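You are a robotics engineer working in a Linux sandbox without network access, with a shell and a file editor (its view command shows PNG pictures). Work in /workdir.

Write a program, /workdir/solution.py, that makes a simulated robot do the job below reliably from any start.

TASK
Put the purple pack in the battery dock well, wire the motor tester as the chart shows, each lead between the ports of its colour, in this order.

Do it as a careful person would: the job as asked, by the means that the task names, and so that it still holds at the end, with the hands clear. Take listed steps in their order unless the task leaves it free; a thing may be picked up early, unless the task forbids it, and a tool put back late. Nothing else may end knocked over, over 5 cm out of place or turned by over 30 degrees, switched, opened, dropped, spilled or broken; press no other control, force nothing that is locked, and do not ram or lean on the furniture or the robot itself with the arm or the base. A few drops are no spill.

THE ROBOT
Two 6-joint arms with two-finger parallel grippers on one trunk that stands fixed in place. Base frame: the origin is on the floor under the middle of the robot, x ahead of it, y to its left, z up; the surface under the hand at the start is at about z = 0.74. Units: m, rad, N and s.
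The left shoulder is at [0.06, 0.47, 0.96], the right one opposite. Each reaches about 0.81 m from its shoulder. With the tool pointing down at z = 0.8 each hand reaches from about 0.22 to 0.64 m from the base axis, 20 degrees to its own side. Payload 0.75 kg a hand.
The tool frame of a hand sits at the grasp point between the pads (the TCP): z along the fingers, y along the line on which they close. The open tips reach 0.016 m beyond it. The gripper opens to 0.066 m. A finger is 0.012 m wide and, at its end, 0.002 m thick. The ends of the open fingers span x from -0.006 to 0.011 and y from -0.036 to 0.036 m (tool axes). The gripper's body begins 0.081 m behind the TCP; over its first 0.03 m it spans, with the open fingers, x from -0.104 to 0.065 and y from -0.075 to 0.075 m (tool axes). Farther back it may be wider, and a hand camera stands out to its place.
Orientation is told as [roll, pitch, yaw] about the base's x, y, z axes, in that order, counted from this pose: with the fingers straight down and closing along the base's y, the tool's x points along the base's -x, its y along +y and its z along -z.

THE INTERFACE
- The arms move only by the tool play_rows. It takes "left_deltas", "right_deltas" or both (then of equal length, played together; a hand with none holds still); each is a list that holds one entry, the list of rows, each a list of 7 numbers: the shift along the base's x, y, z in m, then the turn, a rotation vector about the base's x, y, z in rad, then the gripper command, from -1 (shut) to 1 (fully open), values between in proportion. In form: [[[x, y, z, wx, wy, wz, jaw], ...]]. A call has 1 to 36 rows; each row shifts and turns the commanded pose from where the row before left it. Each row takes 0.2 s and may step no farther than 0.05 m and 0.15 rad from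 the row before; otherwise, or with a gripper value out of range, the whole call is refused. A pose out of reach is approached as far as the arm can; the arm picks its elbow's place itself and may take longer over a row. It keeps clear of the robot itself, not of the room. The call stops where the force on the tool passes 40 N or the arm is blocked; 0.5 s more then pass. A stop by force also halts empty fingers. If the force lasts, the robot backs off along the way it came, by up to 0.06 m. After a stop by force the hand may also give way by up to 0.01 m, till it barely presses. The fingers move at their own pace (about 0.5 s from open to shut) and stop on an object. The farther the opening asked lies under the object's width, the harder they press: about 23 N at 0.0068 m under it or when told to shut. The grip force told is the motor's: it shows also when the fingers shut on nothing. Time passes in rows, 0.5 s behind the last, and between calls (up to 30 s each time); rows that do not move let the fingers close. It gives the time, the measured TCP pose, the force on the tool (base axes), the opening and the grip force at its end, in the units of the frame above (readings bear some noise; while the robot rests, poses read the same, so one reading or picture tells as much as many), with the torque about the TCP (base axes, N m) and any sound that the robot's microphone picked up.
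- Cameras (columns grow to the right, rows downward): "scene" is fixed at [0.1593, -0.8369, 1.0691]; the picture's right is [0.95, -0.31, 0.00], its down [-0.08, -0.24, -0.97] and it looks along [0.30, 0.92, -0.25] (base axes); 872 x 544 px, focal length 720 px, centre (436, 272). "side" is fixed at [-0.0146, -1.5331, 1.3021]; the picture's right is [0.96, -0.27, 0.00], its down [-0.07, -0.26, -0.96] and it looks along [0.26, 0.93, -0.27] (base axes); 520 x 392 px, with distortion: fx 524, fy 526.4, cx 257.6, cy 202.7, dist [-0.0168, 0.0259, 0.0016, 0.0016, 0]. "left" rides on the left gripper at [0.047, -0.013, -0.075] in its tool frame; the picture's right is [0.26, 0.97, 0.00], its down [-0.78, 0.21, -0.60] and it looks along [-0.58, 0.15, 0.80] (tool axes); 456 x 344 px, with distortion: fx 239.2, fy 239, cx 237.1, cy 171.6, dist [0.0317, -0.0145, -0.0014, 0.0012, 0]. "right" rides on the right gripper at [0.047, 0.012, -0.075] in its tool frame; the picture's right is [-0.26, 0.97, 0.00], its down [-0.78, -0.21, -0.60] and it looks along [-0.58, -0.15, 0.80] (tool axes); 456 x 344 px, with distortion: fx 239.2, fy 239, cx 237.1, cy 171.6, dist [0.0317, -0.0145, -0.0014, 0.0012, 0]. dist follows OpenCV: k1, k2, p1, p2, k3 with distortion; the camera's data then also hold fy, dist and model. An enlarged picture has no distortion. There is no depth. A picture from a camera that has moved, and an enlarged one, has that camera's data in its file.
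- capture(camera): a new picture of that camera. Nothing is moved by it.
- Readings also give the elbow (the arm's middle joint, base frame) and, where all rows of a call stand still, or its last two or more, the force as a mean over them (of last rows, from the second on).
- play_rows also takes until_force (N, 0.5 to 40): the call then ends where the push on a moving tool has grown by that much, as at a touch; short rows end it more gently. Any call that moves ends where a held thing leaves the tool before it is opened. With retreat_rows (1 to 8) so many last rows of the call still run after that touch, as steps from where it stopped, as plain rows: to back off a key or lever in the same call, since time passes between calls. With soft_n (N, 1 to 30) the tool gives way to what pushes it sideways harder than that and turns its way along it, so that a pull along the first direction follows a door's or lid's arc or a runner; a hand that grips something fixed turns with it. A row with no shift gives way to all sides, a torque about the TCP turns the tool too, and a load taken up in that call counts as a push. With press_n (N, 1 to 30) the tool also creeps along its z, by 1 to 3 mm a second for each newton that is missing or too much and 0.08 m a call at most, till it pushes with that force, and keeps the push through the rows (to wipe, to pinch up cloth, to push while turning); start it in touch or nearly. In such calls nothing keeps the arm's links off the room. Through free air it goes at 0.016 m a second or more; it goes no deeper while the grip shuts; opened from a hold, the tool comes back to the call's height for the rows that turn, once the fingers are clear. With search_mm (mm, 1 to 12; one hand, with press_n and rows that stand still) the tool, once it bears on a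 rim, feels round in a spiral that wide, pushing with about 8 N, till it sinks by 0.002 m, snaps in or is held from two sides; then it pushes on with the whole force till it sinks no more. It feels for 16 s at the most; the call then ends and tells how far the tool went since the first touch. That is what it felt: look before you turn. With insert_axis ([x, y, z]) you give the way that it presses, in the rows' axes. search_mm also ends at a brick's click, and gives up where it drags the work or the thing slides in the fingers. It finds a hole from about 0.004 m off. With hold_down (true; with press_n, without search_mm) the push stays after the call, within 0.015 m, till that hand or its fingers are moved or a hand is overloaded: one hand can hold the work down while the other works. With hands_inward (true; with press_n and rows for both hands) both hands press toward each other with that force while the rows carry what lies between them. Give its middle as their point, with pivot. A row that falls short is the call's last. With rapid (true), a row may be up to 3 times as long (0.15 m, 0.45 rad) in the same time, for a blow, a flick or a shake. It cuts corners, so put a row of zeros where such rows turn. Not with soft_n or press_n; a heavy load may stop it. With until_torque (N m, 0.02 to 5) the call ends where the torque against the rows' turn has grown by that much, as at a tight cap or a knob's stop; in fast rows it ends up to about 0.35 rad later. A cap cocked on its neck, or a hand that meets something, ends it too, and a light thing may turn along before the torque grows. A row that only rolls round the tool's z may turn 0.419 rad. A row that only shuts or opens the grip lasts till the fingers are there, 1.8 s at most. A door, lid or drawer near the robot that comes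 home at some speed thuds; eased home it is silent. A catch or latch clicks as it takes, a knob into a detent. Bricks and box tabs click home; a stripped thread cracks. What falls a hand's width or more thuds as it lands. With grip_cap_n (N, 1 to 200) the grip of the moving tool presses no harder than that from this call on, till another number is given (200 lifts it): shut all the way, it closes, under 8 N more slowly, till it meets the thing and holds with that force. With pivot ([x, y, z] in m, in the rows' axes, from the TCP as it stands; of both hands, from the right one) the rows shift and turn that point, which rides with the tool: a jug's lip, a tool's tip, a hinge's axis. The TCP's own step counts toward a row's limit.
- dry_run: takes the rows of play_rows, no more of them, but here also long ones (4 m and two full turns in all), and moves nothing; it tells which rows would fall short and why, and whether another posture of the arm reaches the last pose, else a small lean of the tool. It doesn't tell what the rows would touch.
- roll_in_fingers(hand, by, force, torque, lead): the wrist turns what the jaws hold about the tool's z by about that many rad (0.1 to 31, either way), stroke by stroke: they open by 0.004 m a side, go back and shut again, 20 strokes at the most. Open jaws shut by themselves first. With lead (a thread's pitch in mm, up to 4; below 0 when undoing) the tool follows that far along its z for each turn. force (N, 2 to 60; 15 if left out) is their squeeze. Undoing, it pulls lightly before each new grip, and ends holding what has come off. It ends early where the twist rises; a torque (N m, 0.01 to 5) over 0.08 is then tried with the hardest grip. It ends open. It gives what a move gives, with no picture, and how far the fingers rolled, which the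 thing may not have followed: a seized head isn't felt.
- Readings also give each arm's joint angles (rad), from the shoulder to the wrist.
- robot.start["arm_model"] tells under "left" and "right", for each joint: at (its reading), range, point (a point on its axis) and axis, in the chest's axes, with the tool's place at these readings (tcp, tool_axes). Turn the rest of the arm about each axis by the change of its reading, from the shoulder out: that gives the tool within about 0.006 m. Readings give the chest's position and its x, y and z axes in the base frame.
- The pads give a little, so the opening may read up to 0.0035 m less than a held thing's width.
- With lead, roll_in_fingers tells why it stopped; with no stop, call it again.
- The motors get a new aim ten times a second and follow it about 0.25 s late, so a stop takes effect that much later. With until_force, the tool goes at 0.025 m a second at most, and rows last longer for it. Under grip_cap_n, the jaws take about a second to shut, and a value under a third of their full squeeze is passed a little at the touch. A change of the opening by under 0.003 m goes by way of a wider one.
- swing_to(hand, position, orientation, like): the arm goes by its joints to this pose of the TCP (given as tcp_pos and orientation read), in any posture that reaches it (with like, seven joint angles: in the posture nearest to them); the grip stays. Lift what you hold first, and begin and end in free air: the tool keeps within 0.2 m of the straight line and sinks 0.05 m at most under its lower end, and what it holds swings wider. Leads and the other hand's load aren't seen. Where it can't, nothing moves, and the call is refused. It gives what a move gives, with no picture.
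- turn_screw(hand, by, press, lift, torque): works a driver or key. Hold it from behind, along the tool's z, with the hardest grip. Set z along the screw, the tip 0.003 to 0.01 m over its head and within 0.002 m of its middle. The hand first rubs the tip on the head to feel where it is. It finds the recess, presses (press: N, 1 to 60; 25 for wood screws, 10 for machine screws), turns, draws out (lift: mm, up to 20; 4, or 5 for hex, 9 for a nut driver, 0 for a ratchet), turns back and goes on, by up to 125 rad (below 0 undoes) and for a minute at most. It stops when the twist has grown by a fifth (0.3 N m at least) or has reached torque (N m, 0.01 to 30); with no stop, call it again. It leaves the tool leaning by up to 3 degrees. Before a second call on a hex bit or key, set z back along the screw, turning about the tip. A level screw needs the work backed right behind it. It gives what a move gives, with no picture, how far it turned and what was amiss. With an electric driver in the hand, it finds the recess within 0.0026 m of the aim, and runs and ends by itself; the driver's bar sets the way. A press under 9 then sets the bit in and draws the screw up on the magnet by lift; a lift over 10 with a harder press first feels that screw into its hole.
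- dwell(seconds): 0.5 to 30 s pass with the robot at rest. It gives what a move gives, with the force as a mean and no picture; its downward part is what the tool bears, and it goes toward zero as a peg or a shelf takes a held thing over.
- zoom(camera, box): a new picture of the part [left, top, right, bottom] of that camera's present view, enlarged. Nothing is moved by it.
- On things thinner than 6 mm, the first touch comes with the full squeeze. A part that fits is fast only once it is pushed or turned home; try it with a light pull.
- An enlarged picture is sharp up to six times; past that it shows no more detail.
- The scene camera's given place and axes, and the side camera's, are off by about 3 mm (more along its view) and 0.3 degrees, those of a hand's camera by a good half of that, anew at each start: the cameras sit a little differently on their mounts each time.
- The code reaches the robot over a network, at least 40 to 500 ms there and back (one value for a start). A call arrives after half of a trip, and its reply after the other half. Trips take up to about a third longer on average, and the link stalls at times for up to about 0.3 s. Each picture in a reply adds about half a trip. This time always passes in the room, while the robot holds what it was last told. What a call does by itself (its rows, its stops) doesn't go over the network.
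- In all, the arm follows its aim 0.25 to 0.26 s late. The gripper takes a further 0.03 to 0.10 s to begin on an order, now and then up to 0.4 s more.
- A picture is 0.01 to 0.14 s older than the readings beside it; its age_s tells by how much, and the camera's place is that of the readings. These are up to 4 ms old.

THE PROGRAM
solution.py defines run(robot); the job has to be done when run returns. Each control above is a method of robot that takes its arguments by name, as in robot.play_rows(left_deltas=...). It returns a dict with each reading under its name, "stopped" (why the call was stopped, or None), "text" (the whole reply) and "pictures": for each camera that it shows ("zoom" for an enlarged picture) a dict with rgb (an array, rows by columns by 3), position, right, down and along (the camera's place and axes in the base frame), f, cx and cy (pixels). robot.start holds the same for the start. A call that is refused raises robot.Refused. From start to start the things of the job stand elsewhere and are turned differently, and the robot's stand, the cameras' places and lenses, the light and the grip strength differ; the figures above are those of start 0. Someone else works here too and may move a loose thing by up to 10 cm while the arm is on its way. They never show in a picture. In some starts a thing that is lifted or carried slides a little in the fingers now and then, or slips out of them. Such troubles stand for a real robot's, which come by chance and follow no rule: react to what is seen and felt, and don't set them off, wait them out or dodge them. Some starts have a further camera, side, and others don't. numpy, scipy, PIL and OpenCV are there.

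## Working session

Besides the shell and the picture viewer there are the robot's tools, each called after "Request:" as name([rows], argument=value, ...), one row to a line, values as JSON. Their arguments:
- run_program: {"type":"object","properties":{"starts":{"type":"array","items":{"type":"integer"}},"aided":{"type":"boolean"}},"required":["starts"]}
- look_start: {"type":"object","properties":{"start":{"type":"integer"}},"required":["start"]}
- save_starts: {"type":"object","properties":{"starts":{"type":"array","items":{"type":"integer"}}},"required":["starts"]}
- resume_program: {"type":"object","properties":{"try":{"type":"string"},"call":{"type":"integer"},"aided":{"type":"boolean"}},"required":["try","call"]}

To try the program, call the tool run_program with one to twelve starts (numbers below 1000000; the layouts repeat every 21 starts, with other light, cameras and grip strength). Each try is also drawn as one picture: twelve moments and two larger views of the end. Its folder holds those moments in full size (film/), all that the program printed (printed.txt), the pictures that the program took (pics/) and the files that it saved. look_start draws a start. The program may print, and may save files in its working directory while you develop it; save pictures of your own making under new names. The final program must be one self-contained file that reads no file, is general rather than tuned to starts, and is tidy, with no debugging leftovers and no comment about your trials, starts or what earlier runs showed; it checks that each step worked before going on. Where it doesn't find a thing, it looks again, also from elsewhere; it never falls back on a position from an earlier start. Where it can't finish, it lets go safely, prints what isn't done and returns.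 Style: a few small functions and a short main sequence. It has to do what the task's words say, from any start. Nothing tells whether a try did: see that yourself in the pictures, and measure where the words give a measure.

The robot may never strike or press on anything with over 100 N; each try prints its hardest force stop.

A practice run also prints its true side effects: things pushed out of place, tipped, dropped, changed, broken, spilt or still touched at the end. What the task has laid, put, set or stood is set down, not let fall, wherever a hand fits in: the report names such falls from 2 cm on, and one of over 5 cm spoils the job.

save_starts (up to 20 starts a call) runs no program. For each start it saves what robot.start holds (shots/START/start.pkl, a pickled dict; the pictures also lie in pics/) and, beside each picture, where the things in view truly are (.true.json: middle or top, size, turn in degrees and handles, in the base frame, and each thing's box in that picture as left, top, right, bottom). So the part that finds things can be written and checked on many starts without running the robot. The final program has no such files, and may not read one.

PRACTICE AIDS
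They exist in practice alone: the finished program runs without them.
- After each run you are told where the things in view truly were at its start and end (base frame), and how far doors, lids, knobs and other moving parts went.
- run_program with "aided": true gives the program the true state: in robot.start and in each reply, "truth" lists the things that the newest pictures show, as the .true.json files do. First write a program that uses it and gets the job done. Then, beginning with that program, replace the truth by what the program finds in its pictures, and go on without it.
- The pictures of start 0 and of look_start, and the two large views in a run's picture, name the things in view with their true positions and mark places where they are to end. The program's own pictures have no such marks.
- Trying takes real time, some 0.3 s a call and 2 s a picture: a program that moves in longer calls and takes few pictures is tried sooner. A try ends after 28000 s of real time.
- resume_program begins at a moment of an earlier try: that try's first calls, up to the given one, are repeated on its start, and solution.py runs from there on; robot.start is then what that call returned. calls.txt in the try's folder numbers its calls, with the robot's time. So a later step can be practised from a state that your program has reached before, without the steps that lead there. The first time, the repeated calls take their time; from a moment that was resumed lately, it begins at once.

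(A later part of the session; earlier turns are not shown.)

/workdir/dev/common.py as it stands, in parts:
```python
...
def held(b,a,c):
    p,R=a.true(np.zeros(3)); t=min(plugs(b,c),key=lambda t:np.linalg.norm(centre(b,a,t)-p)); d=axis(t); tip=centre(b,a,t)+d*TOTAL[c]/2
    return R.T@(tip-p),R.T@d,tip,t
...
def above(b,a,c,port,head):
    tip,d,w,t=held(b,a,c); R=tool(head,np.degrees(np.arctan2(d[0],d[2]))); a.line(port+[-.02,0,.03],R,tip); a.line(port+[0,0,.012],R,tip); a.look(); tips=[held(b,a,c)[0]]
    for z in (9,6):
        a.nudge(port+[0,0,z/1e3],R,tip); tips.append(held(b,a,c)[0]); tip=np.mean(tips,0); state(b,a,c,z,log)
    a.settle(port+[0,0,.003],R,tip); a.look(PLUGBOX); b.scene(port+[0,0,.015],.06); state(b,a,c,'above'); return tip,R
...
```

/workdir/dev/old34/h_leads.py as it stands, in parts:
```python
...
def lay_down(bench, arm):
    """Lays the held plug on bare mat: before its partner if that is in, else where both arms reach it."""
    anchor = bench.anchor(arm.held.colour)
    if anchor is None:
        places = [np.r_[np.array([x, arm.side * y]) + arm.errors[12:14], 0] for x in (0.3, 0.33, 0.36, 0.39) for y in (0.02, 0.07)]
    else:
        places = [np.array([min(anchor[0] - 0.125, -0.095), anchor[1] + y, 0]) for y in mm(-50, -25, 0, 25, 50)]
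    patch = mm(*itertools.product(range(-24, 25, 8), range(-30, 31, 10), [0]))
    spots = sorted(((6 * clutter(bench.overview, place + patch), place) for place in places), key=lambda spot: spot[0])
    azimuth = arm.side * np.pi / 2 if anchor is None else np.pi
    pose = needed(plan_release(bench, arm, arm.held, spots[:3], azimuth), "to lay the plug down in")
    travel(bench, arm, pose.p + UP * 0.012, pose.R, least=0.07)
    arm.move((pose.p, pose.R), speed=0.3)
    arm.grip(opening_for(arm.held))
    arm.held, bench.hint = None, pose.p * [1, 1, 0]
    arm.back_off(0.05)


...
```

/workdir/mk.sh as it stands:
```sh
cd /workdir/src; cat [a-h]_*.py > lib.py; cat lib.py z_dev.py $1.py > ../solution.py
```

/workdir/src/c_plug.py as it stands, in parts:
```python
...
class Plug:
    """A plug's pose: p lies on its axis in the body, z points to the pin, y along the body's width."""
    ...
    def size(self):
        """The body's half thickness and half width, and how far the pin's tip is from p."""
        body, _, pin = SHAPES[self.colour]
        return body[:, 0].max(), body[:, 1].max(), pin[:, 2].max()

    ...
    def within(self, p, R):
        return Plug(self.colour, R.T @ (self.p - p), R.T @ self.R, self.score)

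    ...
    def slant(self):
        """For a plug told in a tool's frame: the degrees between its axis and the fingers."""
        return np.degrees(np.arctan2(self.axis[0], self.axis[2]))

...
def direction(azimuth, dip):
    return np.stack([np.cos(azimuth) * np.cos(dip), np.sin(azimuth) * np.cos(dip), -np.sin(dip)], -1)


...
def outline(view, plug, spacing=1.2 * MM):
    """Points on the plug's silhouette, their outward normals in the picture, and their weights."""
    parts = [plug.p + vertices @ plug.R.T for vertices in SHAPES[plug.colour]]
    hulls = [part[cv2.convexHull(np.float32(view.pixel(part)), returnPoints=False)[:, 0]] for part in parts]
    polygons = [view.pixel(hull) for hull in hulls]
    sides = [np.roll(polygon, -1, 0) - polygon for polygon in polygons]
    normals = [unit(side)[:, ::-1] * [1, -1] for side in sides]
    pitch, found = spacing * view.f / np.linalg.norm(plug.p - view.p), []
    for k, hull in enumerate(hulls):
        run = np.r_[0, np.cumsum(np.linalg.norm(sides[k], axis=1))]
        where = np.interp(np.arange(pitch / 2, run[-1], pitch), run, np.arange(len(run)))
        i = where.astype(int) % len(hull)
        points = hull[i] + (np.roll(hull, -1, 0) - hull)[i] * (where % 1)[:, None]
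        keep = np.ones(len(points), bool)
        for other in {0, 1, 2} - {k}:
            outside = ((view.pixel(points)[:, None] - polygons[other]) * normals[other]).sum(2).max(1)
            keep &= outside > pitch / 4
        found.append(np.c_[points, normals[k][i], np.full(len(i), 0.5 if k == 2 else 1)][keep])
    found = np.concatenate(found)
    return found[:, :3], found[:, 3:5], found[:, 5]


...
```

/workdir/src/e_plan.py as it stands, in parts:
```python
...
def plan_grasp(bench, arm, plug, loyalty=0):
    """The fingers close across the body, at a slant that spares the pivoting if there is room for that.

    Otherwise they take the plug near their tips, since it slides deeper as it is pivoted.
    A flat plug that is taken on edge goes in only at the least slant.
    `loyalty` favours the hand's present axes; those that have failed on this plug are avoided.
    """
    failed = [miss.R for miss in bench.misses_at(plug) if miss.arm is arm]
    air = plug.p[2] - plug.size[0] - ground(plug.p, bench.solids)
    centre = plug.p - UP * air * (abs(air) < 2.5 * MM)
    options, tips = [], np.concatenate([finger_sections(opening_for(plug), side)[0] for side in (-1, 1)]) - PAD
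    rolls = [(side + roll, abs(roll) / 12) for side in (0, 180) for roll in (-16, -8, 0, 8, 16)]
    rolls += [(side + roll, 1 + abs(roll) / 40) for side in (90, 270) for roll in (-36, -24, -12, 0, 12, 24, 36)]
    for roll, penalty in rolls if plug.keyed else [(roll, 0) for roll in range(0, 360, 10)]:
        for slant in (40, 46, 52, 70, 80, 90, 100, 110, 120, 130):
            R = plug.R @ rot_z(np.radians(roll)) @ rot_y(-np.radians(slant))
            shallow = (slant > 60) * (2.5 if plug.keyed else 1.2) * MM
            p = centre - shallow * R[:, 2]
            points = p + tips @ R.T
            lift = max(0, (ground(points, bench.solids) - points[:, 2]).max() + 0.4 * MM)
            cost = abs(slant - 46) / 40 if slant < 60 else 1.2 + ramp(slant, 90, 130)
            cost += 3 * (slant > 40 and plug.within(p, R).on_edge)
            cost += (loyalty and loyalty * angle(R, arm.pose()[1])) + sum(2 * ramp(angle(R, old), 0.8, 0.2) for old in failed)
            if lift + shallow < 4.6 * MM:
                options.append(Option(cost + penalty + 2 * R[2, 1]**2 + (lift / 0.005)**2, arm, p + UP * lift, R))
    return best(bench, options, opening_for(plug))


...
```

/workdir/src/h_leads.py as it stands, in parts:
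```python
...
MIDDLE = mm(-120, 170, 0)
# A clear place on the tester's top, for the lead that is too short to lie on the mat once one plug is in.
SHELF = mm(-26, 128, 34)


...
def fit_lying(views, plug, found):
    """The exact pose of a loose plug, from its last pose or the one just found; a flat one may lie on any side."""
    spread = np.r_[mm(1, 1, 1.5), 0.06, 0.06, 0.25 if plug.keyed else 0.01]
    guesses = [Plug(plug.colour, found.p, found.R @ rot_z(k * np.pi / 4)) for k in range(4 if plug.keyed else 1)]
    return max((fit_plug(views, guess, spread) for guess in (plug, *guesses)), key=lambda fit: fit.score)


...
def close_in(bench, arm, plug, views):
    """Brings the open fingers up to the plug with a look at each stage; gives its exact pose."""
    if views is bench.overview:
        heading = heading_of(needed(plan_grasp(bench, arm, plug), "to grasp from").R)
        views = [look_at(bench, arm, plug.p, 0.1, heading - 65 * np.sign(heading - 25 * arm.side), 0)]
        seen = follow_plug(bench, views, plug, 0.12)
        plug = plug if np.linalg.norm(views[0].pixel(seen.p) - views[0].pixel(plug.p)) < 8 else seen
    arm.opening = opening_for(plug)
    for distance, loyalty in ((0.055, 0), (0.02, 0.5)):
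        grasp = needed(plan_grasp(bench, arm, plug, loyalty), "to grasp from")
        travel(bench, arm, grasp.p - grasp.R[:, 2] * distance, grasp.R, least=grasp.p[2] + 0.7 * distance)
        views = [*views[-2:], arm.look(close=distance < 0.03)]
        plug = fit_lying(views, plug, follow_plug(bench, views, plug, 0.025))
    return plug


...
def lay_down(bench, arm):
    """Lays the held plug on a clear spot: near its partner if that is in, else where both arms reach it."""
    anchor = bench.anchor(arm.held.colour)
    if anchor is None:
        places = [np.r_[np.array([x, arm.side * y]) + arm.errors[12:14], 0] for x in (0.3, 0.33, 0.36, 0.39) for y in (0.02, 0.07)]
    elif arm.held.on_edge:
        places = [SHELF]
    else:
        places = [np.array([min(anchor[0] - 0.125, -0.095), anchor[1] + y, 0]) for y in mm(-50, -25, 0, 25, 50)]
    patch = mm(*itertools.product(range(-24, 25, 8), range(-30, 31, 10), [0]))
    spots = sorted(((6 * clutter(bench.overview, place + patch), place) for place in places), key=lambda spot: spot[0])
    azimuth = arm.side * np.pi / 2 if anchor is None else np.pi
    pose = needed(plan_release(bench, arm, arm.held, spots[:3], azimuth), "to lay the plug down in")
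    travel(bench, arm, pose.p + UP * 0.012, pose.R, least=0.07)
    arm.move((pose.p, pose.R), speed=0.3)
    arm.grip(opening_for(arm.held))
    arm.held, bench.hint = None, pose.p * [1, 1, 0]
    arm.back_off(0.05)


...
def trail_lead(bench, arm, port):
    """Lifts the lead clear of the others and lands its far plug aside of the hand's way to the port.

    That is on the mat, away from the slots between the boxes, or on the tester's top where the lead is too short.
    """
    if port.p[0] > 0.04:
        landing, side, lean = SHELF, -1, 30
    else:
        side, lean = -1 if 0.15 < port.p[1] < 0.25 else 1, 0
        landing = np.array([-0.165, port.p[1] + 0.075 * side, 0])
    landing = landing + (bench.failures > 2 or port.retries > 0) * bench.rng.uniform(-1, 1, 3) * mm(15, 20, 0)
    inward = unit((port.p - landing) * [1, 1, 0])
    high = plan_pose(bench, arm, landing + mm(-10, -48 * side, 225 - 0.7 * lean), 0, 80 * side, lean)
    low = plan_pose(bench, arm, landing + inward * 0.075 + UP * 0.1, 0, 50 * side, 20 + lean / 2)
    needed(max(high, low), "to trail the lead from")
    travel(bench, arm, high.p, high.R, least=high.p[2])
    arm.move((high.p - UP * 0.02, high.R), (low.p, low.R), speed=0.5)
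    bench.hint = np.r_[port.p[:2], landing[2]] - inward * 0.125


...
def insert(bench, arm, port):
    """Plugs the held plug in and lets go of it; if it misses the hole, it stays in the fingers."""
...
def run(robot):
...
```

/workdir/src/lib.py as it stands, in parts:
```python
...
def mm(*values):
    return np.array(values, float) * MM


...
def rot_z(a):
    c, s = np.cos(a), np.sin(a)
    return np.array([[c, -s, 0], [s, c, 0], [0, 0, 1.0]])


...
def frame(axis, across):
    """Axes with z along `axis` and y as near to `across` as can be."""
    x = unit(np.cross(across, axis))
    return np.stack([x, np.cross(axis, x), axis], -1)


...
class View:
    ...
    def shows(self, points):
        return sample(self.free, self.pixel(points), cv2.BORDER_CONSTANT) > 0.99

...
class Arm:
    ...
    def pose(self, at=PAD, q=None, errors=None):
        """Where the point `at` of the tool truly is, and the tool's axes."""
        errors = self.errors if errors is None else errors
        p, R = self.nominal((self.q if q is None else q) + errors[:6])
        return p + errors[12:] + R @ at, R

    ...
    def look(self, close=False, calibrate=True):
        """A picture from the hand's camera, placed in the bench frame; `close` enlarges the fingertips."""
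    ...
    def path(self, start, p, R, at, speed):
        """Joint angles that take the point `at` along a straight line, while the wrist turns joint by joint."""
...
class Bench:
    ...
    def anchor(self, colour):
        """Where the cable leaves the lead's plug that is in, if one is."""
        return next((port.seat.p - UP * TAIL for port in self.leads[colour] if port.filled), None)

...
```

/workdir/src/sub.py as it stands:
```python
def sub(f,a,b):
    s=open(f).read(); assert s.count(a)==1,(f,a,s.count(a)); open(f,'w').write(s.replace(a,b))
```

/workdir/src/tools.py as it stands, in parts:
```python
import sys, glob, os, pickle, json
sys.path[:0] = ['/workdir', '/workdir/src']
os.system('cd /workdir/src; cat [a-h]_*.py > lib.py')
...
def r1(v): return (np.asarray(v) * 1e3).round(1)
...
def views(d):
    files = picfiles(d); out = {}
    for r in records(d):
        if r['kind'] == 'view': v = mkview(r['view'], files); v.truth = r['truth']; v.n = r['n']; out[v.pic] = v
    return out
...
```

```bash
cd /workdir/src; cat > /tmp/ed.py <<'E'
import sys; sys.path.insert(0,'/workdir/src')
from sub import sub
sub('h_leads.py','''    if views is bench.overview:
''','''    if len(views) > 3:
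''')
sub('h_leads.py','''        views = [*views[-2:], arm.look(close=distance < 0.03)]
''','''        views = [view for view in views[-2:] if view.shows(plug.p)] + [arm.look(close=distance < 0.03)]
''')
sub('h_leads.py','''    """Brings the open fingers up to the plug with a look at each stage; gives its exact pose."""
''','''    """Brings the open fingers up to the plug with a look at each stage; gives its exact pose.

    A plug that is known only from a survey is first seen from above.
    """
''')
sub('c_plug.py','''        where = np.interp(np.arange(pitch / 2, run[-1], pitch), run, np.arange(len(run)))
''','''        where = np.interp(np.arange(pitch / 2, min(run[-1], 120 * pitch), pitch), run, np.arange(len(run)))
''')
sub('h_leads.py','''    elif arm.held.on_edge:
        places = [SHELF]
''','')
sub('h_leads.py','''    """Lays the held plug on a clear spot: near its partner if that is in, else where both arms reach it."""''',
'''    """Lays the held plug on bare mat: before its partner if that is in, else where both arms reach it."""''')
sub('h_leads.py','''# A clear place on the tester's top, for the lead that is too short to lie on the mat once one plug is in.
SHELF = mm(-26, 128, 34)
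''','')
sub('h_leads.py','landing, side, lean = SHELF, -1, 30','landing, side, lean = mm(-26, 128, 34), -1, 30')
sub('e_plan.py','''    A flat plug that is taken on edge goes in only at the least slant.
''','''    A lead's first flat plug is pivoted in any case: the bend that this sets lands the other on its broad side.
    A flat plug that is taken on edge goes in only at the least slant.
''')
sub('e_plan.py','''            cost += 3 * (slant > 40 and plug.within(p, R).on_edge)
''','''            cost += 3 * (slant < 60 and first_flat) + 3 * (slant > 40 and plug.within(p, R).on_edge)
''')
sub('e_plan.py','''    air = plug.p[2] - plug.size[0]''','''    first_flat = plug.keyed and bench.anchor(plug.colour) is None
    air = plug.p[2] - plug.size[0]''')
E
python3 /tmp/ed.py; cat > t_tmp.py <<'E'
from tools import *
import time
V=views('038_228')
plug=Plug('black',mm(-161.4,-167.7,4.3),frame(direction(np.radians(-107),0),rot_z(np.radians(-107))[:,1]))
print([bool(V[k].shows(plug.p)) for k in (171,172,178)], [len(outline(V[k],plug)[0]) for k in (171,172,178)])
t=time.time(); f=fit_lying([V[171],V[172],V[178]],plug,plug); print(r1(f.p),f.score,time.time()-t)
f=fit_lying([V[171],V[178]],plug,plug); print(r1(f.p),f.score)
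import resource; print(resource.getrusage(0).ru_maxrss/1e3)
E
python3 t_tmp.py
```

```text
Traceback (most recent call last):
  File "/workdir/src/t_tmp.py", line 5, in <module>
    print([bool(V[k].shows(plug.p)) for k in (171,172,178)], [len(outline(V[k],plug)[0]) for k in (171,172,178)])
                ~~~~~~~~~~^^^^^^^^
  File "/workdir/src/lib.py", line 215, in shows
    return sample(self.free, self.pixel(points), cv2.BORDER_CONSTANT) > 0.99
           ~~~~~~^^^^^^^^^^^^^^^^^^^^^^^^^^^^^^^^^^^^^^^^^^^^^^^^^^^^
  File "/workdir/src/lib.py", line 228, in sample
    return values.reshape(-1, *image.shape[2:])[:len(flat)].reshape(*pixels.shape[:-1], *image.shape[2:])
           ~~~~~~~~~~~~~~~~~~~~~~~~~~~~~~~~~~~~~~~~~~~~~~~~~~~~~~~~^^^^^^^^^^^^^^^^^^^^^^^^^^^^^^^^^^^^^^
TypeError: reshape() takes exactly 1 argument (0 given)
```

```bash
cd /workdir/src; python3 - <<'E'
from sub import sub
sub('b_bench.py','[:len(flat)].reshape(*pixels.shape[:-1], *image.shape[2:])','[:len(flat)].reshape(pixels.shape[:-1] + image.shape[2:])')
E
python3 t_tmp.py; sh /workdir/mk.sh x6; python3 -m pyflakes lib.py 2>/dev/null | head
```

```text
[True, False, True] [68, 159, 85]
[-161.5 -169.3    4.6] 0.5483864526440717 0.9325954914093018
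[-161.5 -169.3    4.6] 0.5483864526440717
1070.548
```

Request:
run_program(starts=[228,236,238,239,223,224,225,226,227,229,230,231], aided=true)

```text
start 228: the program ran to its end; ended at 992 s after 740 calls; force stops 0; side effects: none; picture: runs/041_start228/film.png
truly, at the start (base frame, m): purple pack middle [0.517, -0.215, 0.752], turned 137.0 degrees; battery dock well top [0.492, -0.052, 0.744], turned -90.0 degrees; blue lead middle [0.4, 0.301, 0.743]; blue plug middle [0.422, 0.416, 0.746], turned -12.0 degrees; blue plug middle [0.372, 0.188, 0.746], turned 168.0 degrees; yellow lead middle [0.405, -0.009, 0.743]; yellow plug middle [0.396, 0.108, 0.746], turned 3.0 degrees; yellow plug middle [0.408, -0.125, 0.746], turned -179.0 degrees; orange lead middle [0.336, 0.347, 0.743]; orange plug middle [0.332, 0.463, 0.746], turned 1.0 degrees; orange plug middle [0.334, 0.23, 0.746], turned -179.0 degrees; white lead middle [0.334, 0.006, 0.743]; white plug middle [0.328, 0.12, 0.744], turned 2.0 degrees; white plug middle [0.334, -0.108, 0.744], turned -178.0 degrees; red lead middle [0.265, 0.282, 0.743]; red plug middle [0.284, 0.395, 0.746], turned -11.0 degrees
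truly, at the end (base frame, m): purple pack middle [0.491, -0.051, 0.756], turned -90.0 degrees; battery dock well top [0.492, -0.052, 0.744], turned -90.0 degrees; blue lead middle [0.444, 0.213, 0.809]; blue plug middle [0.444, 0.23, 0.784], turned 102.0 degrees; blue plug middle [0.444, 0.16, 0.784], turned 0.0 degrees; yellow lead middle [0.475, 0.209, 0.809]; yellow plug middle [0.476, 0.23, 0.784], turned 92.0 degrees; yellow plug middle [0.476, 0.16, 0.784], turned -89.0 degrees; orange lead middle [0.51, 0.214, 0.813]; orange plug middle [0.508, 0.16, 0.784], turned 1.0 degrees; orange plug middle [0.508, 0.23, 0.784], turned 100.0 degrees; white lead middle [0.539, 0.175, 0.82]; white plug middle [0.54, 0.16, 0.786], turned 91.0 degrees; white plug middle [0.54, 0.23, 0.786], turned 91.0 degrees; red lead middle [0.514, 0.01, 0.815]; red plug middle [0.51, 0.039, 0.786], turned 178.0 degrees
Setback in wire_next: stopped in row 8 (right hand): the held thing left the tool; the commanded pose is now the measured one

start 236: the program ran to its end; ended at 989 s after 716 calls; force stops 0; side effects: none; picture: runs/041_start236/film.png
truly, at the start (base frame, m): purple pack middle [0.542, -0.203, 0.752], turned -108.0 degrees; battery dock well top [0.492, -0.102, 0.744], turned -90.0 degrees; blue lead middle [0.377, 0.199, 0.743]; blue plug middle [0.398, 0.313, 0.746], turned -12.0 degrees; blue plug middle [0.35, 0.085, 0.746], turned 168.0 degrees; yellow lead middle [0.39, -0.015, 0.743]; yellow plug middle [0.398, 0.101, 0.746], turned -5.0 degrees; yellow plug middle [0.376, -0.131, 0.746], turned 175.0 degrees; orange lead middle [0.323, 0.281, 0.743]; orange plug middle [0.317, 0.397, 0.746], turned 1.0 degrees; orange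 plug middle [0.322, 0.164, 0.746], turned -179.0 degrees; white lead middle [0.313, -0.013, 0.743]; white plug middle [0.315, 0.101, 0.744], turned -3.0 degrees; white plug middle [0.304, -0.126, 0.744], turned 177.0 degrees; red lead middle [0.27, 0.26, 0.743]; red plug middle [0.261, 0.374, 0.746], turned 3.0 degrees
truly, at the end (base frame, m): purple pack middle [0.491, -0.103, 0.756], turned -90.0 degrees; battery dock well top [0.492, -0.102, 0.744], turned -90.0 degrees; blue lead middle [0.445, 0.164, 0.809]; blue plug middle [0.444, 0.11, 0.784], turned 0.0 degrees; blue plug middle [0.444, 0.18, 0.784], turned 101.0 degrees; yellow lead middle [0.476, 0.16, 0.807]; yellow plug middle [0.476, 0.18, 0.784], turned 92.0 degrees; yellow plug middle [0.476, 0.11, 0.784], turned -45.0 degrees; orange lead middle [0.51, 0.163, 0.814]; orange plug middle [0.508, 0.18, 0.784], turned 92.0 degrees; orange plug middle [0.508, 0.11, 0.784], turned 0.0 degrees; white lead middle [0.539, 0.125, 0.82]; white plug middle [0.54, 0.11, 0.786], turned 91.0 degrees; white plug middle [0.54, 0.18, 0.786], turned 90.0 degrees; red lead middle [0.507, -0.041, 0.812]; red plug middle [0.525, -0.103, 0.781], turned 134.0 degrees

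start 238: the program ran to its end; ended at 912 s after 761 calls; force stops 0; side effects: none; picture: runs/041_start238/film.png
truly, at the start (base frame, m): purple pack middle [0.572, -0.163, 0.752], turned 50.0 degrees; battery dock well top [0.542, -0.052, 0.744], turned -90.0 degrees; blue lead middle [0.459, 0.317, 0.743]; blue plug middle [0.459, 0.433, 0.746], turned -2.0 degrees; blue plug middle [0.453, 0.2, 0.746], turned 178.0 degrees; yellow lead middle [0.462, -0.087, 0.743]; yellow plug middle [0.438, 0.028, 0.746], turned 9.0 degrees; yellow plug middle [0.481, -0.202, 0.746], turned -169.0 degrees; orange lead middle [0.379, 0.266, 0.745]; orange plug middle [0.348, 0.378, 0.746], turned 18.0 degrees; orange plug middle [0.385, 0.151, 0.746], turned 178.0 degrees; white lead middle [0.42, -0.013, 0.743]; white plug middle [0.437, 0.1, 0.744], turned -11.0 degrees; white plug middle [0.397, -0.125, 0.744], turned 170.0 degrees; red lead middle [0.378, 0.275, 0.743]; red plug middle [0.405, 0.385, 0.746], turned -7.0 degrees
truly, at the end (base frame, m): purple pack middle [0.542, -0.053, 0.756], turned -90.0 degrees; battery dock well top [0.542, -0.052, 0.744], turned -90.0 degrees; blue lead middle [0.493, 0.212, 0.806]; blue plug middle [0.494, 0.23, 0.784], turned 91.0 degrees; blue plug middle [0.494, 0.16, 0.784], turned 1.0 degrees; yellow lead middle [0.526, 0.209, 0.805]; yellow plug middle [0.526, 0.23, 0.784], turned 92.0 degrees; yellow plug middle [0.526, 0.16, 0.784], turned -42.0 degrees; orange lead middle [0.56, 0.214, 0.813]; orange plug middle [0.558, 0.16, 0.784], turned 1.0 degrees; orange plug middle [0.558, 0.23, 0.784], turned 91.0 degrees; white lead middle [0.59, 0.174, 0.821]; white plug middle [0.59, 0.16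, 0.786], turned 90.0 degrees; white plug middle [0.59, 0.23, 0.786], turned 91.0 degrees; red lead middle [0.559, 0.007, 0.808]; red plug middle [0.577, -0.053, 0.781], turned 133.0 degrees

start 239: the program ran to its end; ended at 980 s after 759 calls; force stops 0; side effects: none; picture: runs/041_start239/film.png
truly, at the start (base frame, m): purple pack middle [0.506, -0.129, 0.752], turned 15.0 degrees; battery dock well top [0.542, -0.002, 0.744], turned -90.0 degrees; blue lead middle [0.417, 0.322, 0.743]; blue plug middle [0.415, 0.438, 0.746], turned 0.0 degrees; blue plug middle [0.413, 0.205, 0.746], turned 180.0 degrees; yellow lead middle [0.426, -0.006, 0.744]; yellow plug middle [0.429, 0.11, 0.746], turned -3.0 degrees; yellow plug middle [0.417, -0.123, 0.746], turned 178.0 degrees; orange lead middle [0.343, 0.32, 0.745]; orange plug middle [0.338, 0.436, 0.746], turned 0.0 degrees; orange plug middle [0.34, 0.203, 0.746], turned 179.0 degrees; white lead middle [0.374, 0.025, 0.743]; white plug middle [0.367, 0.139, 0.744], turned 2.0 degrees; white plug middle [0.374, -0.089, 0.744], turned -178.0 degrees; red lead middle [0.368, 0.417, 0.743]; red plug middle [0.401, 0.525, 0.746], turned -10.0 degrees
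truly, at the end (base frame, m): purple pack middle [0.541, -0.003, 0.756], turned -90.0 degrees; battery dock well top [0.542, -0.002, 0.744], turned -90.0 degrees; blue lead middle [0.495, 0.263, 0.808]; blue plug middle [0.494, 0.21, 0.784], turned 1.0 degrees; blue plug middle [0.494, 0.28, 0.784], turned 100.0 degrees; yellow lead middle [0.525, 0.259, 0.806]; yellow plug middle [0.526, 0.28, 0.784], turned 100.0 degrees; yellow plug middle [0.526, 0.21, 0.784], turned -44.0 degrees; orange lead middle [0.557, 0.265, 0.823]; orange plug middle [0.558, 0.28, 0.784], turned 101.0 degrees; orange plug middle [0.558, 0.21, 0.784], turned 47.0 degrees; white lead middle [0.587, 0.233, 0.812]; white plug middle [0.59, 0.28, 0.786], turned -89.0 degrees; white plug middle [0.59, 0.21, 0.786], turned 92.0 degrees; red lead middle [0.567, 0.06, 0.814]; red plug middle [0.576, -0.003, 0.781], turned 37.0 degrees
Setback in wire_next: no pose to grasp from
Setback in wire_next: the fingers have not shut on the plug alone
Setback in wire_next: no pose to plug in from

start 223: the program ran to its end; ended at 906 s after 744 calls; force stops 0; side effects: none; picture: runs/041_start223/film.png
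truly, at the start (base frame, m): purple pack middle [0.601, -0.231, 0.752], turned -53.0 degrees; battery dock well top [0.492, -0.152, 0.744], turned -90.0 degrees; blue lead middle [0.393, 0.185, 0.743]; blue plug middle [0.386, 0.301, 0.746], turned 2.0 degrees; blue plug middle [0.393, 0.068, 0.746], turned -178.0 degrees; yellow lead middle [0.388, -0.139, 0.743]; yellow plug middle [0.399, -0.023, 0.746], turned -7.0 degrees; yellow plug middle [0.372, -0.254, 0.746], turned 173.0 degrees; orange lead middle [0.357, 0.248, 0.743]; orange plug middle [0.372, 0.364, 0.746], turned -9.0 degrees; orange plug middle [0.337, 0.134, 0.746], turned 171.0 degrees; white lead middle [0.415, -0.228, 0.743]; white plug middle [0.408, -0.114, 0.744], turned 2.0 degrees; white plug middle [0.416, -0.342, 0.744], turned -178.0 degrees; red lead middle [0.269, 0.212, 0.743]; red plug middle [0.256, 0.326, 0.746], turned 5.0 degrees
truly, at the end (base frame, m): purple pack middle [0.491, -0.152, 0.756], turned -90.0 degrees; battery dock well top [0.492, -0.152, 0.744], turned -90.0 degrees; blue lead middle [0.443, 0.113, 0.808]; blue plug middle [0.444, 0.13, 0.784], turned 92.0 degrees; blue plug middle [0.444, 0.06, 0.784], turned -43.0 degrees; yellow lead middle [0.476, 0.109, 0.808]; yellow plug middle [0.476, 0.13, 0.784], turned 91.0 degrees; yellow plug middle [0.476, 0.06, 0.784], turned -88.0 degrees; orange lead middle [0.506, 0.115, 0.816]; orange plug middle [0.508, 0.06, 0.784], turned 37.0 degrees; orange plug middle [0.508, 0.13, 0.784], turned 102.0 degrees; white lead middle [0.544, 0.097, 0.81]; white plug middle [0.54, 0.06, 0.786], turned 90.0 degrees; white plug middle [0.54, 0.13, 0.786], turned 91.0 degrees; red lead middle [0.51, -0.091, 0.814];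 red plug middle [0.526, -0.153, 0.781], turned 93.0 degrees
Setback in wire_next: no pose to grasp from
Setback in wire_next: no pose to grasp from

start 224: the program ran to its end; ended at 1155 s after 705 calls; force stops 0; side effects: none; picture: runs/041_start224/film.png
truly, at the start (base frame, m): purple pack middle [0.506, -0.15, 0.752], turned 12.0 degrees; battery dock well top [0.492, -0.002, 0.744], turned -90.0 degrees; blue lead middle [0.382, 0.336, 0.744]; blue plug middle [0.373, 0.452, 0.746], turned 3.0 degrees; blue plug middle [0.383, 0.219, 0.746], turned -178.0 degrees; yellow lead middle [0.379, 0.033, 0.743]; yellow plug middle [0.382, 0.149, 0.746], turned -3.0 degrees; yellow plug middle [0.37, -0.083, 0.746], turned 177.0 degrees; orange lead middle [0.307, 0.33, 0.743]; orange plug middle [0.308, 0.447, 0.746], turned -2.0 degrees; orange plug middle [0.299, 0.214, 0.746], turned 178.0 degrees; white lead middle [0.337, 0.1, 0.743]; white plug middle [0.34, 0.214, 0.744], turned -3.0 degrees; white plug middle [0.327, -0.014, 0.744], turned 177.0 degrees; red lead middle [0.384, 0.414, 0.743]; red plug middle [0.415, 0.524, 0.746], turned -18.0 degrees
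truly, at the end (base frame, m): purple pack middle [0.49, -0.003, 0.756], turned -90.0 degrees; battery dock well top [0.492, -0.002, 0.744], turned -90.0 degrees; blue lead middle [0.445, 0.263, 0.808]; blue plug middle [0.444, 0.28, 0.784], turned 120.0 degrees; blue plug middle [0.444, 0.21, 0.784], turned 2.0 degrees; yellow lead middle [0.476, 0.261, 0.808]; yellow plug middle [0.476, 0.28, 0.784], turned 110.0 degrees; yellow plug middle [0.476, 0.21, 0.784], turned -35.0 degrees; orange lead middle [0.508, 0.264, 0.814]; orange plug middle [0.508, 0.28, 0.784], turned 101.0 degrees; orange plug middle [0.508, 0.21, 0.784], turned 2.0 degrees; white lead middle [0.539, 0.225, 0.821]; white plug middle [0.54, 0.21, 0.786], turned 91.0 degrees; white plug middle [0.54, 0.28, 0.786], turned 91.0 degrees; red lead middle [0.516, 0.06, 0.814]; red plug middle [0.526, -0.002, 0.781], turned 46.0 degrees
Setback in wire_next: the fingers have not shut on the plug alone
Setback in wire_next: no pose to grasp from

start 225: the program ran to its end; ended at 1086 s after 790 calls; force stops 1, the hardest at 40 N; side effects: none; picture: runs/041_start225/film.png
truly, at the start (base frame, m): purple pack middle [0.505, -0.258, 0.752], turned -62.0 degrees; battery dock well top [0.492, -0.152, 0.744], turned -90.0 degrees; blue lead middle [0.36, 0.161, 0.745]; blue plug middle [0.355, 0.277, 0.746], turned -1.0 degrees; blue plug middle [0.358, 0.044, 0.746], turned -179.0 degrees; yellow lead middle [0.374, -0.157, 0.743]; yellow plug middle [0.383, -0.041, 0.746], turned -6.0 degrees; yellow plug middle [0.358, -0.273, 0.746], turned 174.0 degrees; orange lead middle [0.361, 0.246, 0.743]; orange plug middle [0.37, 0.363, 0.746], turned -5.0 degrees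; orange plug middle [0.347, 0.131, 0.746], turned 176.0 degrees; white lead middle [0.29, -0.158, 0.743]; white plug middle [0.296, -0.045, 0.744], turned -5.0 degrees; white plug middle [0.277, -0.272, 0.744], turned 175.0 degrees; red lead middle [0.234, 0.051, 0.743]; red plug middle [0.235, 0.165, 0.746], turned -2.0 degrees
truly, at the end (base frame, m): purple pack middle [0.49, -0.153, 0.756], turned -90.0 degrees; battery dock well top [0.492, -0.152, 0.744], turned -90.0 degrees; blue lead middle [0.439, 0.079, 0.804]; blue plug middle [0.444, 0.061, 0.784], turned -87.0 degrees; blue plug middle [0.444, 0.129, 0.784], turned 142.0 degrees; yellow lead middle [0.477, 0.11, 0.806]; yellow plug middle [0.476, 0.13, 0.784], turned 92.0 degrees; yellow plug middle [0.476, 0.06, 0.784], turned -88.0 degrees; orange lead middle [0.509, 0.114, 0.813]; orange plug middle [0.508, 0.06, 0.784], turned 3.0 degrees; orange plug middle [0.508, 0.13, 0.784], turned 92.0 degrees; white lead middle [0.539, 0.076, 0.82]; white plug middle [0.54, 0.061, 0.786], turned 91.0 degrees; white plug middle [0.541, 0.13, 0.786], turned 91.0 degrees; red lead middle [0.511, -0.091, 0.816]; red plug middle [0.526, -0.153, 0.781], turned 88.0 degrees
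Setback in wire_next: stopped in row 3 (left hand): the force on the tool passed its limit at 40 N (the readings are from after the stop); the commanded pose is now the measured one
Setback in wire_next: the plug is not where it was
Setback in wire_next: the plug's outline is unclear

start 226: the program ran to its end; ended at 990 s after 720 calls; force stops 0; side effects: none; picture: runs/041_start226/film.png
truly, at the start (base frame, m): purple pack middle [0.55, -0.267, 0.752], turned -77.0 degrees; battery dock well top [0.542, -0.152, 0.744], turned -90.0 degrees; blue lead middle [0.428, 0.222, 0.743]; blue plug middle [0.434, 0.339, 0.746], turned -4.0 degrees; blue plug middle [0.417, 0.106, 0.746], turned 176.0 degrees; yellow lead middle [0.448, -0.19, 0.743]; yellow plug middle [0.461, -0.074, 0.746], turned -8.0 degrees; yellow plug middle [0.428, -0.305, 0.746], turned 172.0 degrees; orange lead middle [0.365, 0.235, 0.743]; orange plug middle [0.381, 0.35, 0.746], turned -9.0 degrees; orange plug middle [0.343, 0.12, 0.746], turned 171.0 degrees; white lead middle [0.386, -0.148, 0.743]; white plug middle [0.372, -0.035, 0.744], turned 5.0 degrees; white plug middle [0.394, -0.262, 0.744], turned -175.0 degrees; red lead middle [0.329, 0.151, 0.743]; red plug middle [0.332, 0.265, 0.746], turned -3.0 degrees
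truly, at the end (base frame, m): purple pack middle [0.54, -0.153, 0.756], turned -90.0 degrees; battery dock well top [0.542, -0.152, 0.744], turned -90.0 degrees; blue lead middle [0.498, 0.115, 0.814]; blue plug middle [0.494, 0.06, 0.784], turned 1.0 degrees; blue plug middle [0.494, 0.13, 0.784], turned 91.0 degrees; yellow lead middle [0.526, 0.111, 0.809]; yellow plug middle [0.526, 0.06, 0.784], turned -43.0 degrees; yellow plug middle [0.526, 0.13, 0.784], turned 138.0 degrees; orange lead middle [0.559, 0.113, 0.814]; orange plug middle [0.558, 0.13, 0.784], turned 90.0 degrees; orange plug middle [0.558, 0.06, 0.784], turned 2.0 degrees; white lead middle [0.581, 0.075, 0.822]; white plug middle [0.59, 0.059, 0.786], turned 89.0 degrees; white plug middle [0.59, 0.13, 0.786], turned 91.0 degrees; red lead middle [0.562, -0.092, 0.816]; red plug middle [0.575, -0.154, 0.781], turned 90.0 degrees
Setback in wire_next: no pose to grasp from

start 227: the program ran to its end; ended at 1024 s after 748 calls; force stops 0; side effects: none; picture: runs/041_start227/film.png
truly, at the start (base frame, m): purple pack middle [0.456, -0.314, 0.752], turned -90.0 degrees; battery dock well top [0.492, -0.202, 0.744], turned -90.0 degrees; blue lead middle [0.371, 0.173, 0.743]; blue plug middle [0.371, 0.289, 0.746], turned -1.0 degrees; blue plug middle [0.366, 0.056, 0.746], turned 179.0 degrees; yellow lead middle [0.392, -0.257, 0.743]; yellow plug middle [0.396, -0.14, 0.746], turned -4.0 degrees; yellow plug middle [0.382, -0.373, 0.746], turned 176.0 degrees; orange lead middle [0.382, 0.012, 0.743]; orange plug middle [0.406, 0.126, 0.746], turned -14.0 degrees; orange plug middle [0.351, -0.1, 0.746], turned 166.0 degrees; white lead middle [0.307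, -0.209, 0.743]; white plug middle [0.31, -0.095, 0.744], turned -3.0 degrees; white plug middle [0.297, -0.323, 0.744], turned 177.0 degrees; red lead middle [0.229, 0.036, 0.743]; red plug middle [0.227, 0.15, 0.746], turned -1.0 degrees
truly, at the end (base frame, m): purple pack middle [0.491, -0.202, 0.756], turned -90.0 degrees; battery dock well top [0.492, -0.202, 0.744], turned -90.0 degrees; blue lead middle [0.448, 0.066, 0.815]; blue plug middle [0.444, 0.01, 0.784], turned 2.0 degrees; blue plug middle [0.444, 0.08, 0.784], turned 92.0 degrees; yellow lead middle [0.479, 0.063, 0.804]; yellow plug middle [0.476, 0.08, 0.784], turned 93.0 degrees; yellow plug middle [0.476, 0.011, 0.784], turned -130.0 degrees; orange lead middle [0.51, 0.064, 0.812]; orange plug middle [0.508, 0.01, 0.784], turned 2.0 degrees; orange plug middle [0.508, 0.08, 0.784], turned 92.0 degrees; white lead middle [0.53, 0.025, 0.82]; white plug middle [0.54, 0.01, 0.786], turned 90.0 degrees; white plug middle [0.54, 0.08, 0.786], turned 91.0 degrees; red lead middle [0.518, -0.142, 0.813]; red plug middle [0.51, -0.11, 0.786], turned 86.0 degrees
Setback in wire_next: no pose to grasp from
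Setback in wire_next: no pose to grasp from

start 229: the program ran to its end; ended at 1047 s after 724 calls; force stops 0; side effects: none; picture: runs/041_start229/film.png
truly, at the start (base frame, m): purple pack middle [0.608, -0.198, 0.752], turned -100.0 degrees; battery dock well top [0.542, -0.102, 0.744], turned -90.0 degrees; blue lead middle [0.431, 0.144, 0.743]; blue plug middle [0.403, 0.257, 0.746], turned 12.0 degrees; blue plug middle [0.453, 0.029, 0.746], turned -168.0 degrees; yellow lead middle [0.414, -0.064, 0.743]; yellow plug middle [0.406, 0.053, 0.746], turned 2.0 degrees; yellow plug middle [0.415, -0.18, 0.746], turned -178.0 degrees; orange lead middle [0.349, 0.207, 0.743]; orange plug middle [0.349, 0.324, 0.746], turned -2.0 degrees; orange plug middle [0.343, 0.091, 0.746], turned 178.0 degrees; white lead middle [0.339, -0.087, 0.743]; white plug middle [0.335, 0.026, 0.744], turned 0.0 degrees; white plug middle [0.338, -0.202, 0.744], turned -179.0 degrees; red lead middle [0.306, 0.212, 0.743]; red plug middle [0.303, 0.326, 0.746], turned 0.0 degrees
truly, at the end (base frame, m): purple pack middle [0.541, -0.102, 0.756], turned -90.0 degrees; battery dock well top [0.542, -0.102, 0.744], turned -90.0 degrees; blue lead middle [0.495, 0.164, 0.809]; blue plug middle [0.494, 0.18, 0.784], turned 90.0 degrees; blue plug middle [0.494, 0.11, 0.784], turned 2.0 degrees; yellow lead middle [0.526, 0.16, 0.808]; yellow plug middle [0.526, 0.18, 0.784], turned 93.0 degrees; yellow plug middle [0.526, 0.11, 0.784], turned -89.0 degrees; orange lead middle [0.561, 0.164, 0.815]; orange plug middle [0.558, 0.11, 0.784], turned 3.0 degrees; orange plug middle [0.558, 0.18, 0.784], turned 92.0 degrees; white lead middle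 [0.588, 0.125, 0.819]; white plug middle [0.59, 0.11, 0.786], turned 91.0 degrees; white plug middle [0.59, 0.181, 0.786], turned 91.0 degrees; red lead middle [0.562, -0.04, 0.814]; red plug middle [0.576, -0.102, 0.781], turned 88.0 degrees

start 230: the program ran to its end; ended at 879 s after 710 calls; force stops 0; side effects: none; picture: runs/041_start230/film.png
truly, at the start (base frame, m): purple pack middle [0.542, -0.21, 0.752], turned 136.0 degrees; battery dock well top [0.492, -0.102, 0.744], turned -90.0 degrees; blue lead middle [0.401, 0.257, 0.743]; blue plug middle [0.427, 0.371, 0.746], turned -14.0 degrees; blue plug middle [0.369, 0.145, 0.746], turned 166.0 degrees; yellow lead middle [0.406, -0.073, 0.744]; yellow plug middle [0.357, 0.033, 0.746], turned 22.0 degrees; yellow plug middle [0.451, -0.181, 0.746], turned -154.0 degrees; orange lead middle [0.405, 0.169, 0.743]; orange plug middle [0.4, 0.286, 0.746], turned 1.0 degrees; orange plug middle [0.404, 0.053, 0.746], turned -179.0 degrees; white lead middle [0.347, -0.179, 0.743]; white plug middle [0.328, -0.067, 0.744], turned 8.0 degrees; white plug middle [0.36, -0.293, 0.744], turned -172.0 degrees; red lead middle [0.281, 0.305, 0.743]; red plug middle [0.264, 0.418, 0.746], turned 8.0 degrees
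truly, at the end (base frame, m): purple pack middle [0.491, -0.103, 0.756], turned -90.0 degrees; battery dock well top [0.492, -0.102, 0.744], turned -90.0 degrees; blue lead middle [0.443, 0.164, 0.81]; blue plug middle [0.444, 0.18, 0.784], turned 101.0 degrees; blue plug middle [0.444, 0.11, 0.784], turned 1.0 degrees; yellow lead middle [0.476, 0.16, 0.808]; yellow plug middle [0.476, 0.18, 0.784], turned 92.0 degrees; yellow plug middle [0.476, 0.11, 0.784], turned -88.0 degrees; orange lead middle [0.509, 0.161, 0.816]; orange plug middle [0.508, 0.18, 0.784], turned 91.0 degrees; orange plug middle [0.508, 0.11, 0.784], turned -92.0 degrees; white lead middle [0.54, 0.126, 0.821]; white plug middle [0.541, 0.11, 0.786], turned 91.0 degrees; white plug middle [0.541, 0.181, 0.786], turned 91.0 degrees; red lead middle [0.503, -0.043, 0.81]; red plug middle [0.526, -0.103, 0.781], turned 133.0 degrees

start 231: the program ran to its end; ended at 1030 s after 701 calls; force stops 0; side effects: none; picture: runs/041_start231/film.png
truly, at the start (base frame, m): purple pack middle [0.51, -0.281, 0.752], turned 152.0 degrees; battery dock well top [0.542, -0.152, 0.744], turned -90.0 degrees; blue lead middle [0.432, 0.115, 0.743]; blue plug middle [0.402, 0.228, 0.746], turned 13.0 degrees; blue plug middle [0.456, 0.001, 0.746], turned -166.0 degrees; yellow lead middle [0.445, -0.235, 0.743]; yellow plug middle [0.468, -0.121, 0.746], turned -13.0 degrees; yellow plug middle [0.415, -0.348, 0.746], turned 167.0 degrees; orange lead middle [0.442, 0.239, 0.743]; orange plug middle [0.436, 0.355, 0.746], turned 1.0 degrees; orange plug middle [0.446, 0.122, 0.746], turned -175.0 degrees; white lead middle [0.388, -0.059, 0.743]; white plug middle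 [0.381, 0.055, 0.744], turned 2.0 degrees; white plug middle [0.389, -0.173, 0.744], turned -178.0 degrees; red lead middle [0.298, 0.144, 0.743]; red plug middle [0.288, 0.258, 0.746], turned 3.0 degrees
truly, at the end (base frame, m): purple pack middle [0.541, -0.153, 0.756], turned -90.0 degrees; battery dock well top [0.542, -0.152, 0.744], turned -90.0 degrees; blue lead middle [0.498, 0.116, 0.815]; blue plug middle [0.494, 0.13, 0.784], turned 93.0 degrees; blue plug middle [0.494, 0.06, 0.784], turned 1.0 degrees; yellow lead middle [0.549, 0.1, 0.814]; yellow plug middle [0.526, 0.13, 0.784], turned 91.0 degrees; yellow plug middle [0.526, 0.06, 0.784], turned -163.0 degrees; orange lead middle [0.559, 0.115, 0.826]; orange plug middle [0.558, 0.13, 0.784], turned 92.0 degrees; orange plug middle [0.558, 0.06, 0.784], turned 39.0 degrees; white lead middle [0.581, 0.077, 0.821]; white plug middle [0.59, 0.06, 0.786], turned 91.0 degrees; white plug middle [0.59, 0.131, 0.786], turned 91.0 degrees; red lead middle [0.563, -0.091, 0.817]; red plug middle [0.576, -0.153, 0.781], turned 87.0 degrees
```

```bash
cd /workdir/src; sh sm.sh 041 | sed -E 's/ == I( !?[a-z]*\.[0-9]+)+//g; s/ +/ /g; s/ d1//g' | cut -c1-900
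```

```text
-- 041_start223
PACK@15 || white t@53 l **no pose to grasp from@57** | white t@57 r-lay lp s52 | white m@132 l **no pose to grasp from@140** | white m@140 r-lay lp s50 || orange m@218 l s57 | orange t@255 l s56 || yellow m@295 lp s55 | yellow t@350 lp s56 || blue m@407 lp s61 | blue t@459 lp s49 || red t@515 rp s51 | red p@567 rp s49 || black t@624 rp s50 | black p@675 rp s55 t=902
-- 041_start224
PACK@15 || white t@54 l **the fingers have not shut on the plug alone@64** | white t@66 lp s47 | white m@117 lp s51 || orange m@172 l s54 | orange t@211 lp s49 || yellow m@271 lp s54 | yellow t@322 lp s56 || blue m@377 l s56 | blue t@414 lp s48 || red t@467 l s54 | red p@504 lp s53 || black t@561 l **no pose to grasp from@566** | black t@566 r-lay lp s48 | black p@638 lp s51 t=1148
-- 041_start225
PACK@15 || white t@52 lp s52 | white m@101 lp s55 || orange m@157 l s57 d2 | orange t@204 lp s55 || yellow m@263 lp s52 | yellow t@313 lp s54 || blue m@369 l s54 | blue t@409 lp stoppedstopped in row 3 (left hand)the force on the tool pas **stopped in row 3 (left hand): the force on the tool passed its limit at 40 N (the readings are from after the stop); the commanded pose is now the measured one@437**-lay | blue t@442 l **the plug is not where it was@449** | blue t@449 l **the plug's outline is unclear@457** | blue t@457 == PULL == REGRIP pop s52 | blue t@495 l s47 || red t@546 rp s46 d2 | red p@606 rp s50 || black t@668 rp s55 | black p@719 rp s53 t=1081
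-- 041_start226
PACK@15 || white t@52 lp s51 | white m@106 l **no pose to grasp from@112** | white m@112 r-lay lp s49 || orange m@185 l s56 | orange t@224 lp s57 || yellow m@278 r-lay lp s54 | yellow t@358 lp s54 || blue m@413 l s56 | blue t@451 lp s55 || red t@506 rp s53 | red p@559 rp s53 || black t@616 r s55 | black p@653 rp s53 t=985
-- 041_start227
PACK@15 || white t@53 lp s53 | white m@100 l **no pose to grasp from@108** | white m@108 r-lay lp s57 || orange m@183 l s55 | orange t@220 lp s58 || yellow m@273 r-lay lp s52 | yellow t@349 lp s58 == I ^yel.36 .61 ^yel.50 | yellow m@407 == REGRIP || blue m@432 l s55 | blue t@469 lp s57 || red t@522 r **no pose to grasp from@528** | red t@528 l-lay rp s54 | red p@603 r s54 || black t@644 r s52 | black p@682 rp s54 t=1020
-- 041_start228
PACK@15 || white t@53 lp s50 | white m@104 lp s54 || orange m@159 l s56 | orange t@196 lp s54 || yellow m@249 lp s55 | yellow t@301 lp s60 || blue m@353 lp s52 | blue t@402 lp s58 || red t@457 l-lay rp s57 | red p@529 rp stoppedstopped in row 8 (right hand)the held thing left the **stopped in row 8 (right hand): the held thing left the tool; the commanded pose is now the measured one@550** | red p@552 rp s55 || black t@610 lp s49 | black p@663 lp s50 t=988
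-- 041_start229
PACK@15 || white t@55 lp s53 | white m@109 lpppp s49 || orange m@216 l s54 | orange t@257 lp s54 || yellow m@311 lp s55 | yellow t@363 lp s57 || blue m@419 l s57 | blue t@455 lp s51 || red t@510 rp s63 | red p@561 rp s55 || black t@617 r s53 | black p@654 rp s56 t=1042
-- 041_start230
PACK@15 || white t@56 lp s56 | white m@105 lp s52 || orange m@161 lp s56 | orange t@211 l s57 d3 || yellow m@266 lp s57 | yellow t@320 lp s56 d3 || blue m@392 lp s61 | blue t@441 lp s57 || red t@497 rp s58 | red p@553 rp s59 || black t@609 r s53 | black p@642 rp s52 t=875
-- 041_start231
PACK@15 || white t@53 lp s50 | white m@108 r-lay lp s51 || orange m@184 l s54 | orange t@223 l s55 || yellow m@262 r-lay lp s56 | yellow t@334 lp s59 || blue m@390 l s53 | blue t@427 lp s54 || red t@482 rp s58 | red p@535 rp s49 d2 || black t@599 r s54 | black p@637 rp s51 t=1025
-- 041_start236
PACK@15 || white t@54 lp s46 | white m@104 lpp s57 || orange m@177 l s54 d3 | orange t@231 lp s54 || yellow m@283 lp s51 | yellow t@338 lp s52 || blue m@392 l s57 | blue t@429 lp s62 || red t@488 rp s60 | red p@540 rp s49 || black t@598 rp s48 | black p@647 rp s53 t=984
-- 041_start238
PACK@15 PACK@43 || white t@82 lpp s55 | white m@147 lp s56 || orange m@199 l s54 | orange t@236 lp s54 || yellow m@290 lp s53 | yellow t@342 lp s58 || blue m@397 lp s52 | blue t@449 lp s51 || red t@504 rp s57 | red p@556 l-lay rp s50 || black t@635 lp s51 | black p@687 lp s51 d2 t=907
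-- 041_start239
PACK@15 || white t@54 l **no pose to grasp from@60** | white t@60 l **the fingers have not shut on the plug alone@72** | white t@74 lp s51 | white m@129 lpp **no pose to plug in from@173**-lay | white m@178 l s55 || orange m@219 l s56 | orange t@256 l s53 d3 || yellow m@315 lp s57 d3 | yellow t@381 lp s51 d2 || blue m@445 l s56 | blue t@481 lp s57 || red t@537 l s54 | red p@573 lp s50 || black t@634 lp s46 | black p@686 lp s57 d2 t=974
```

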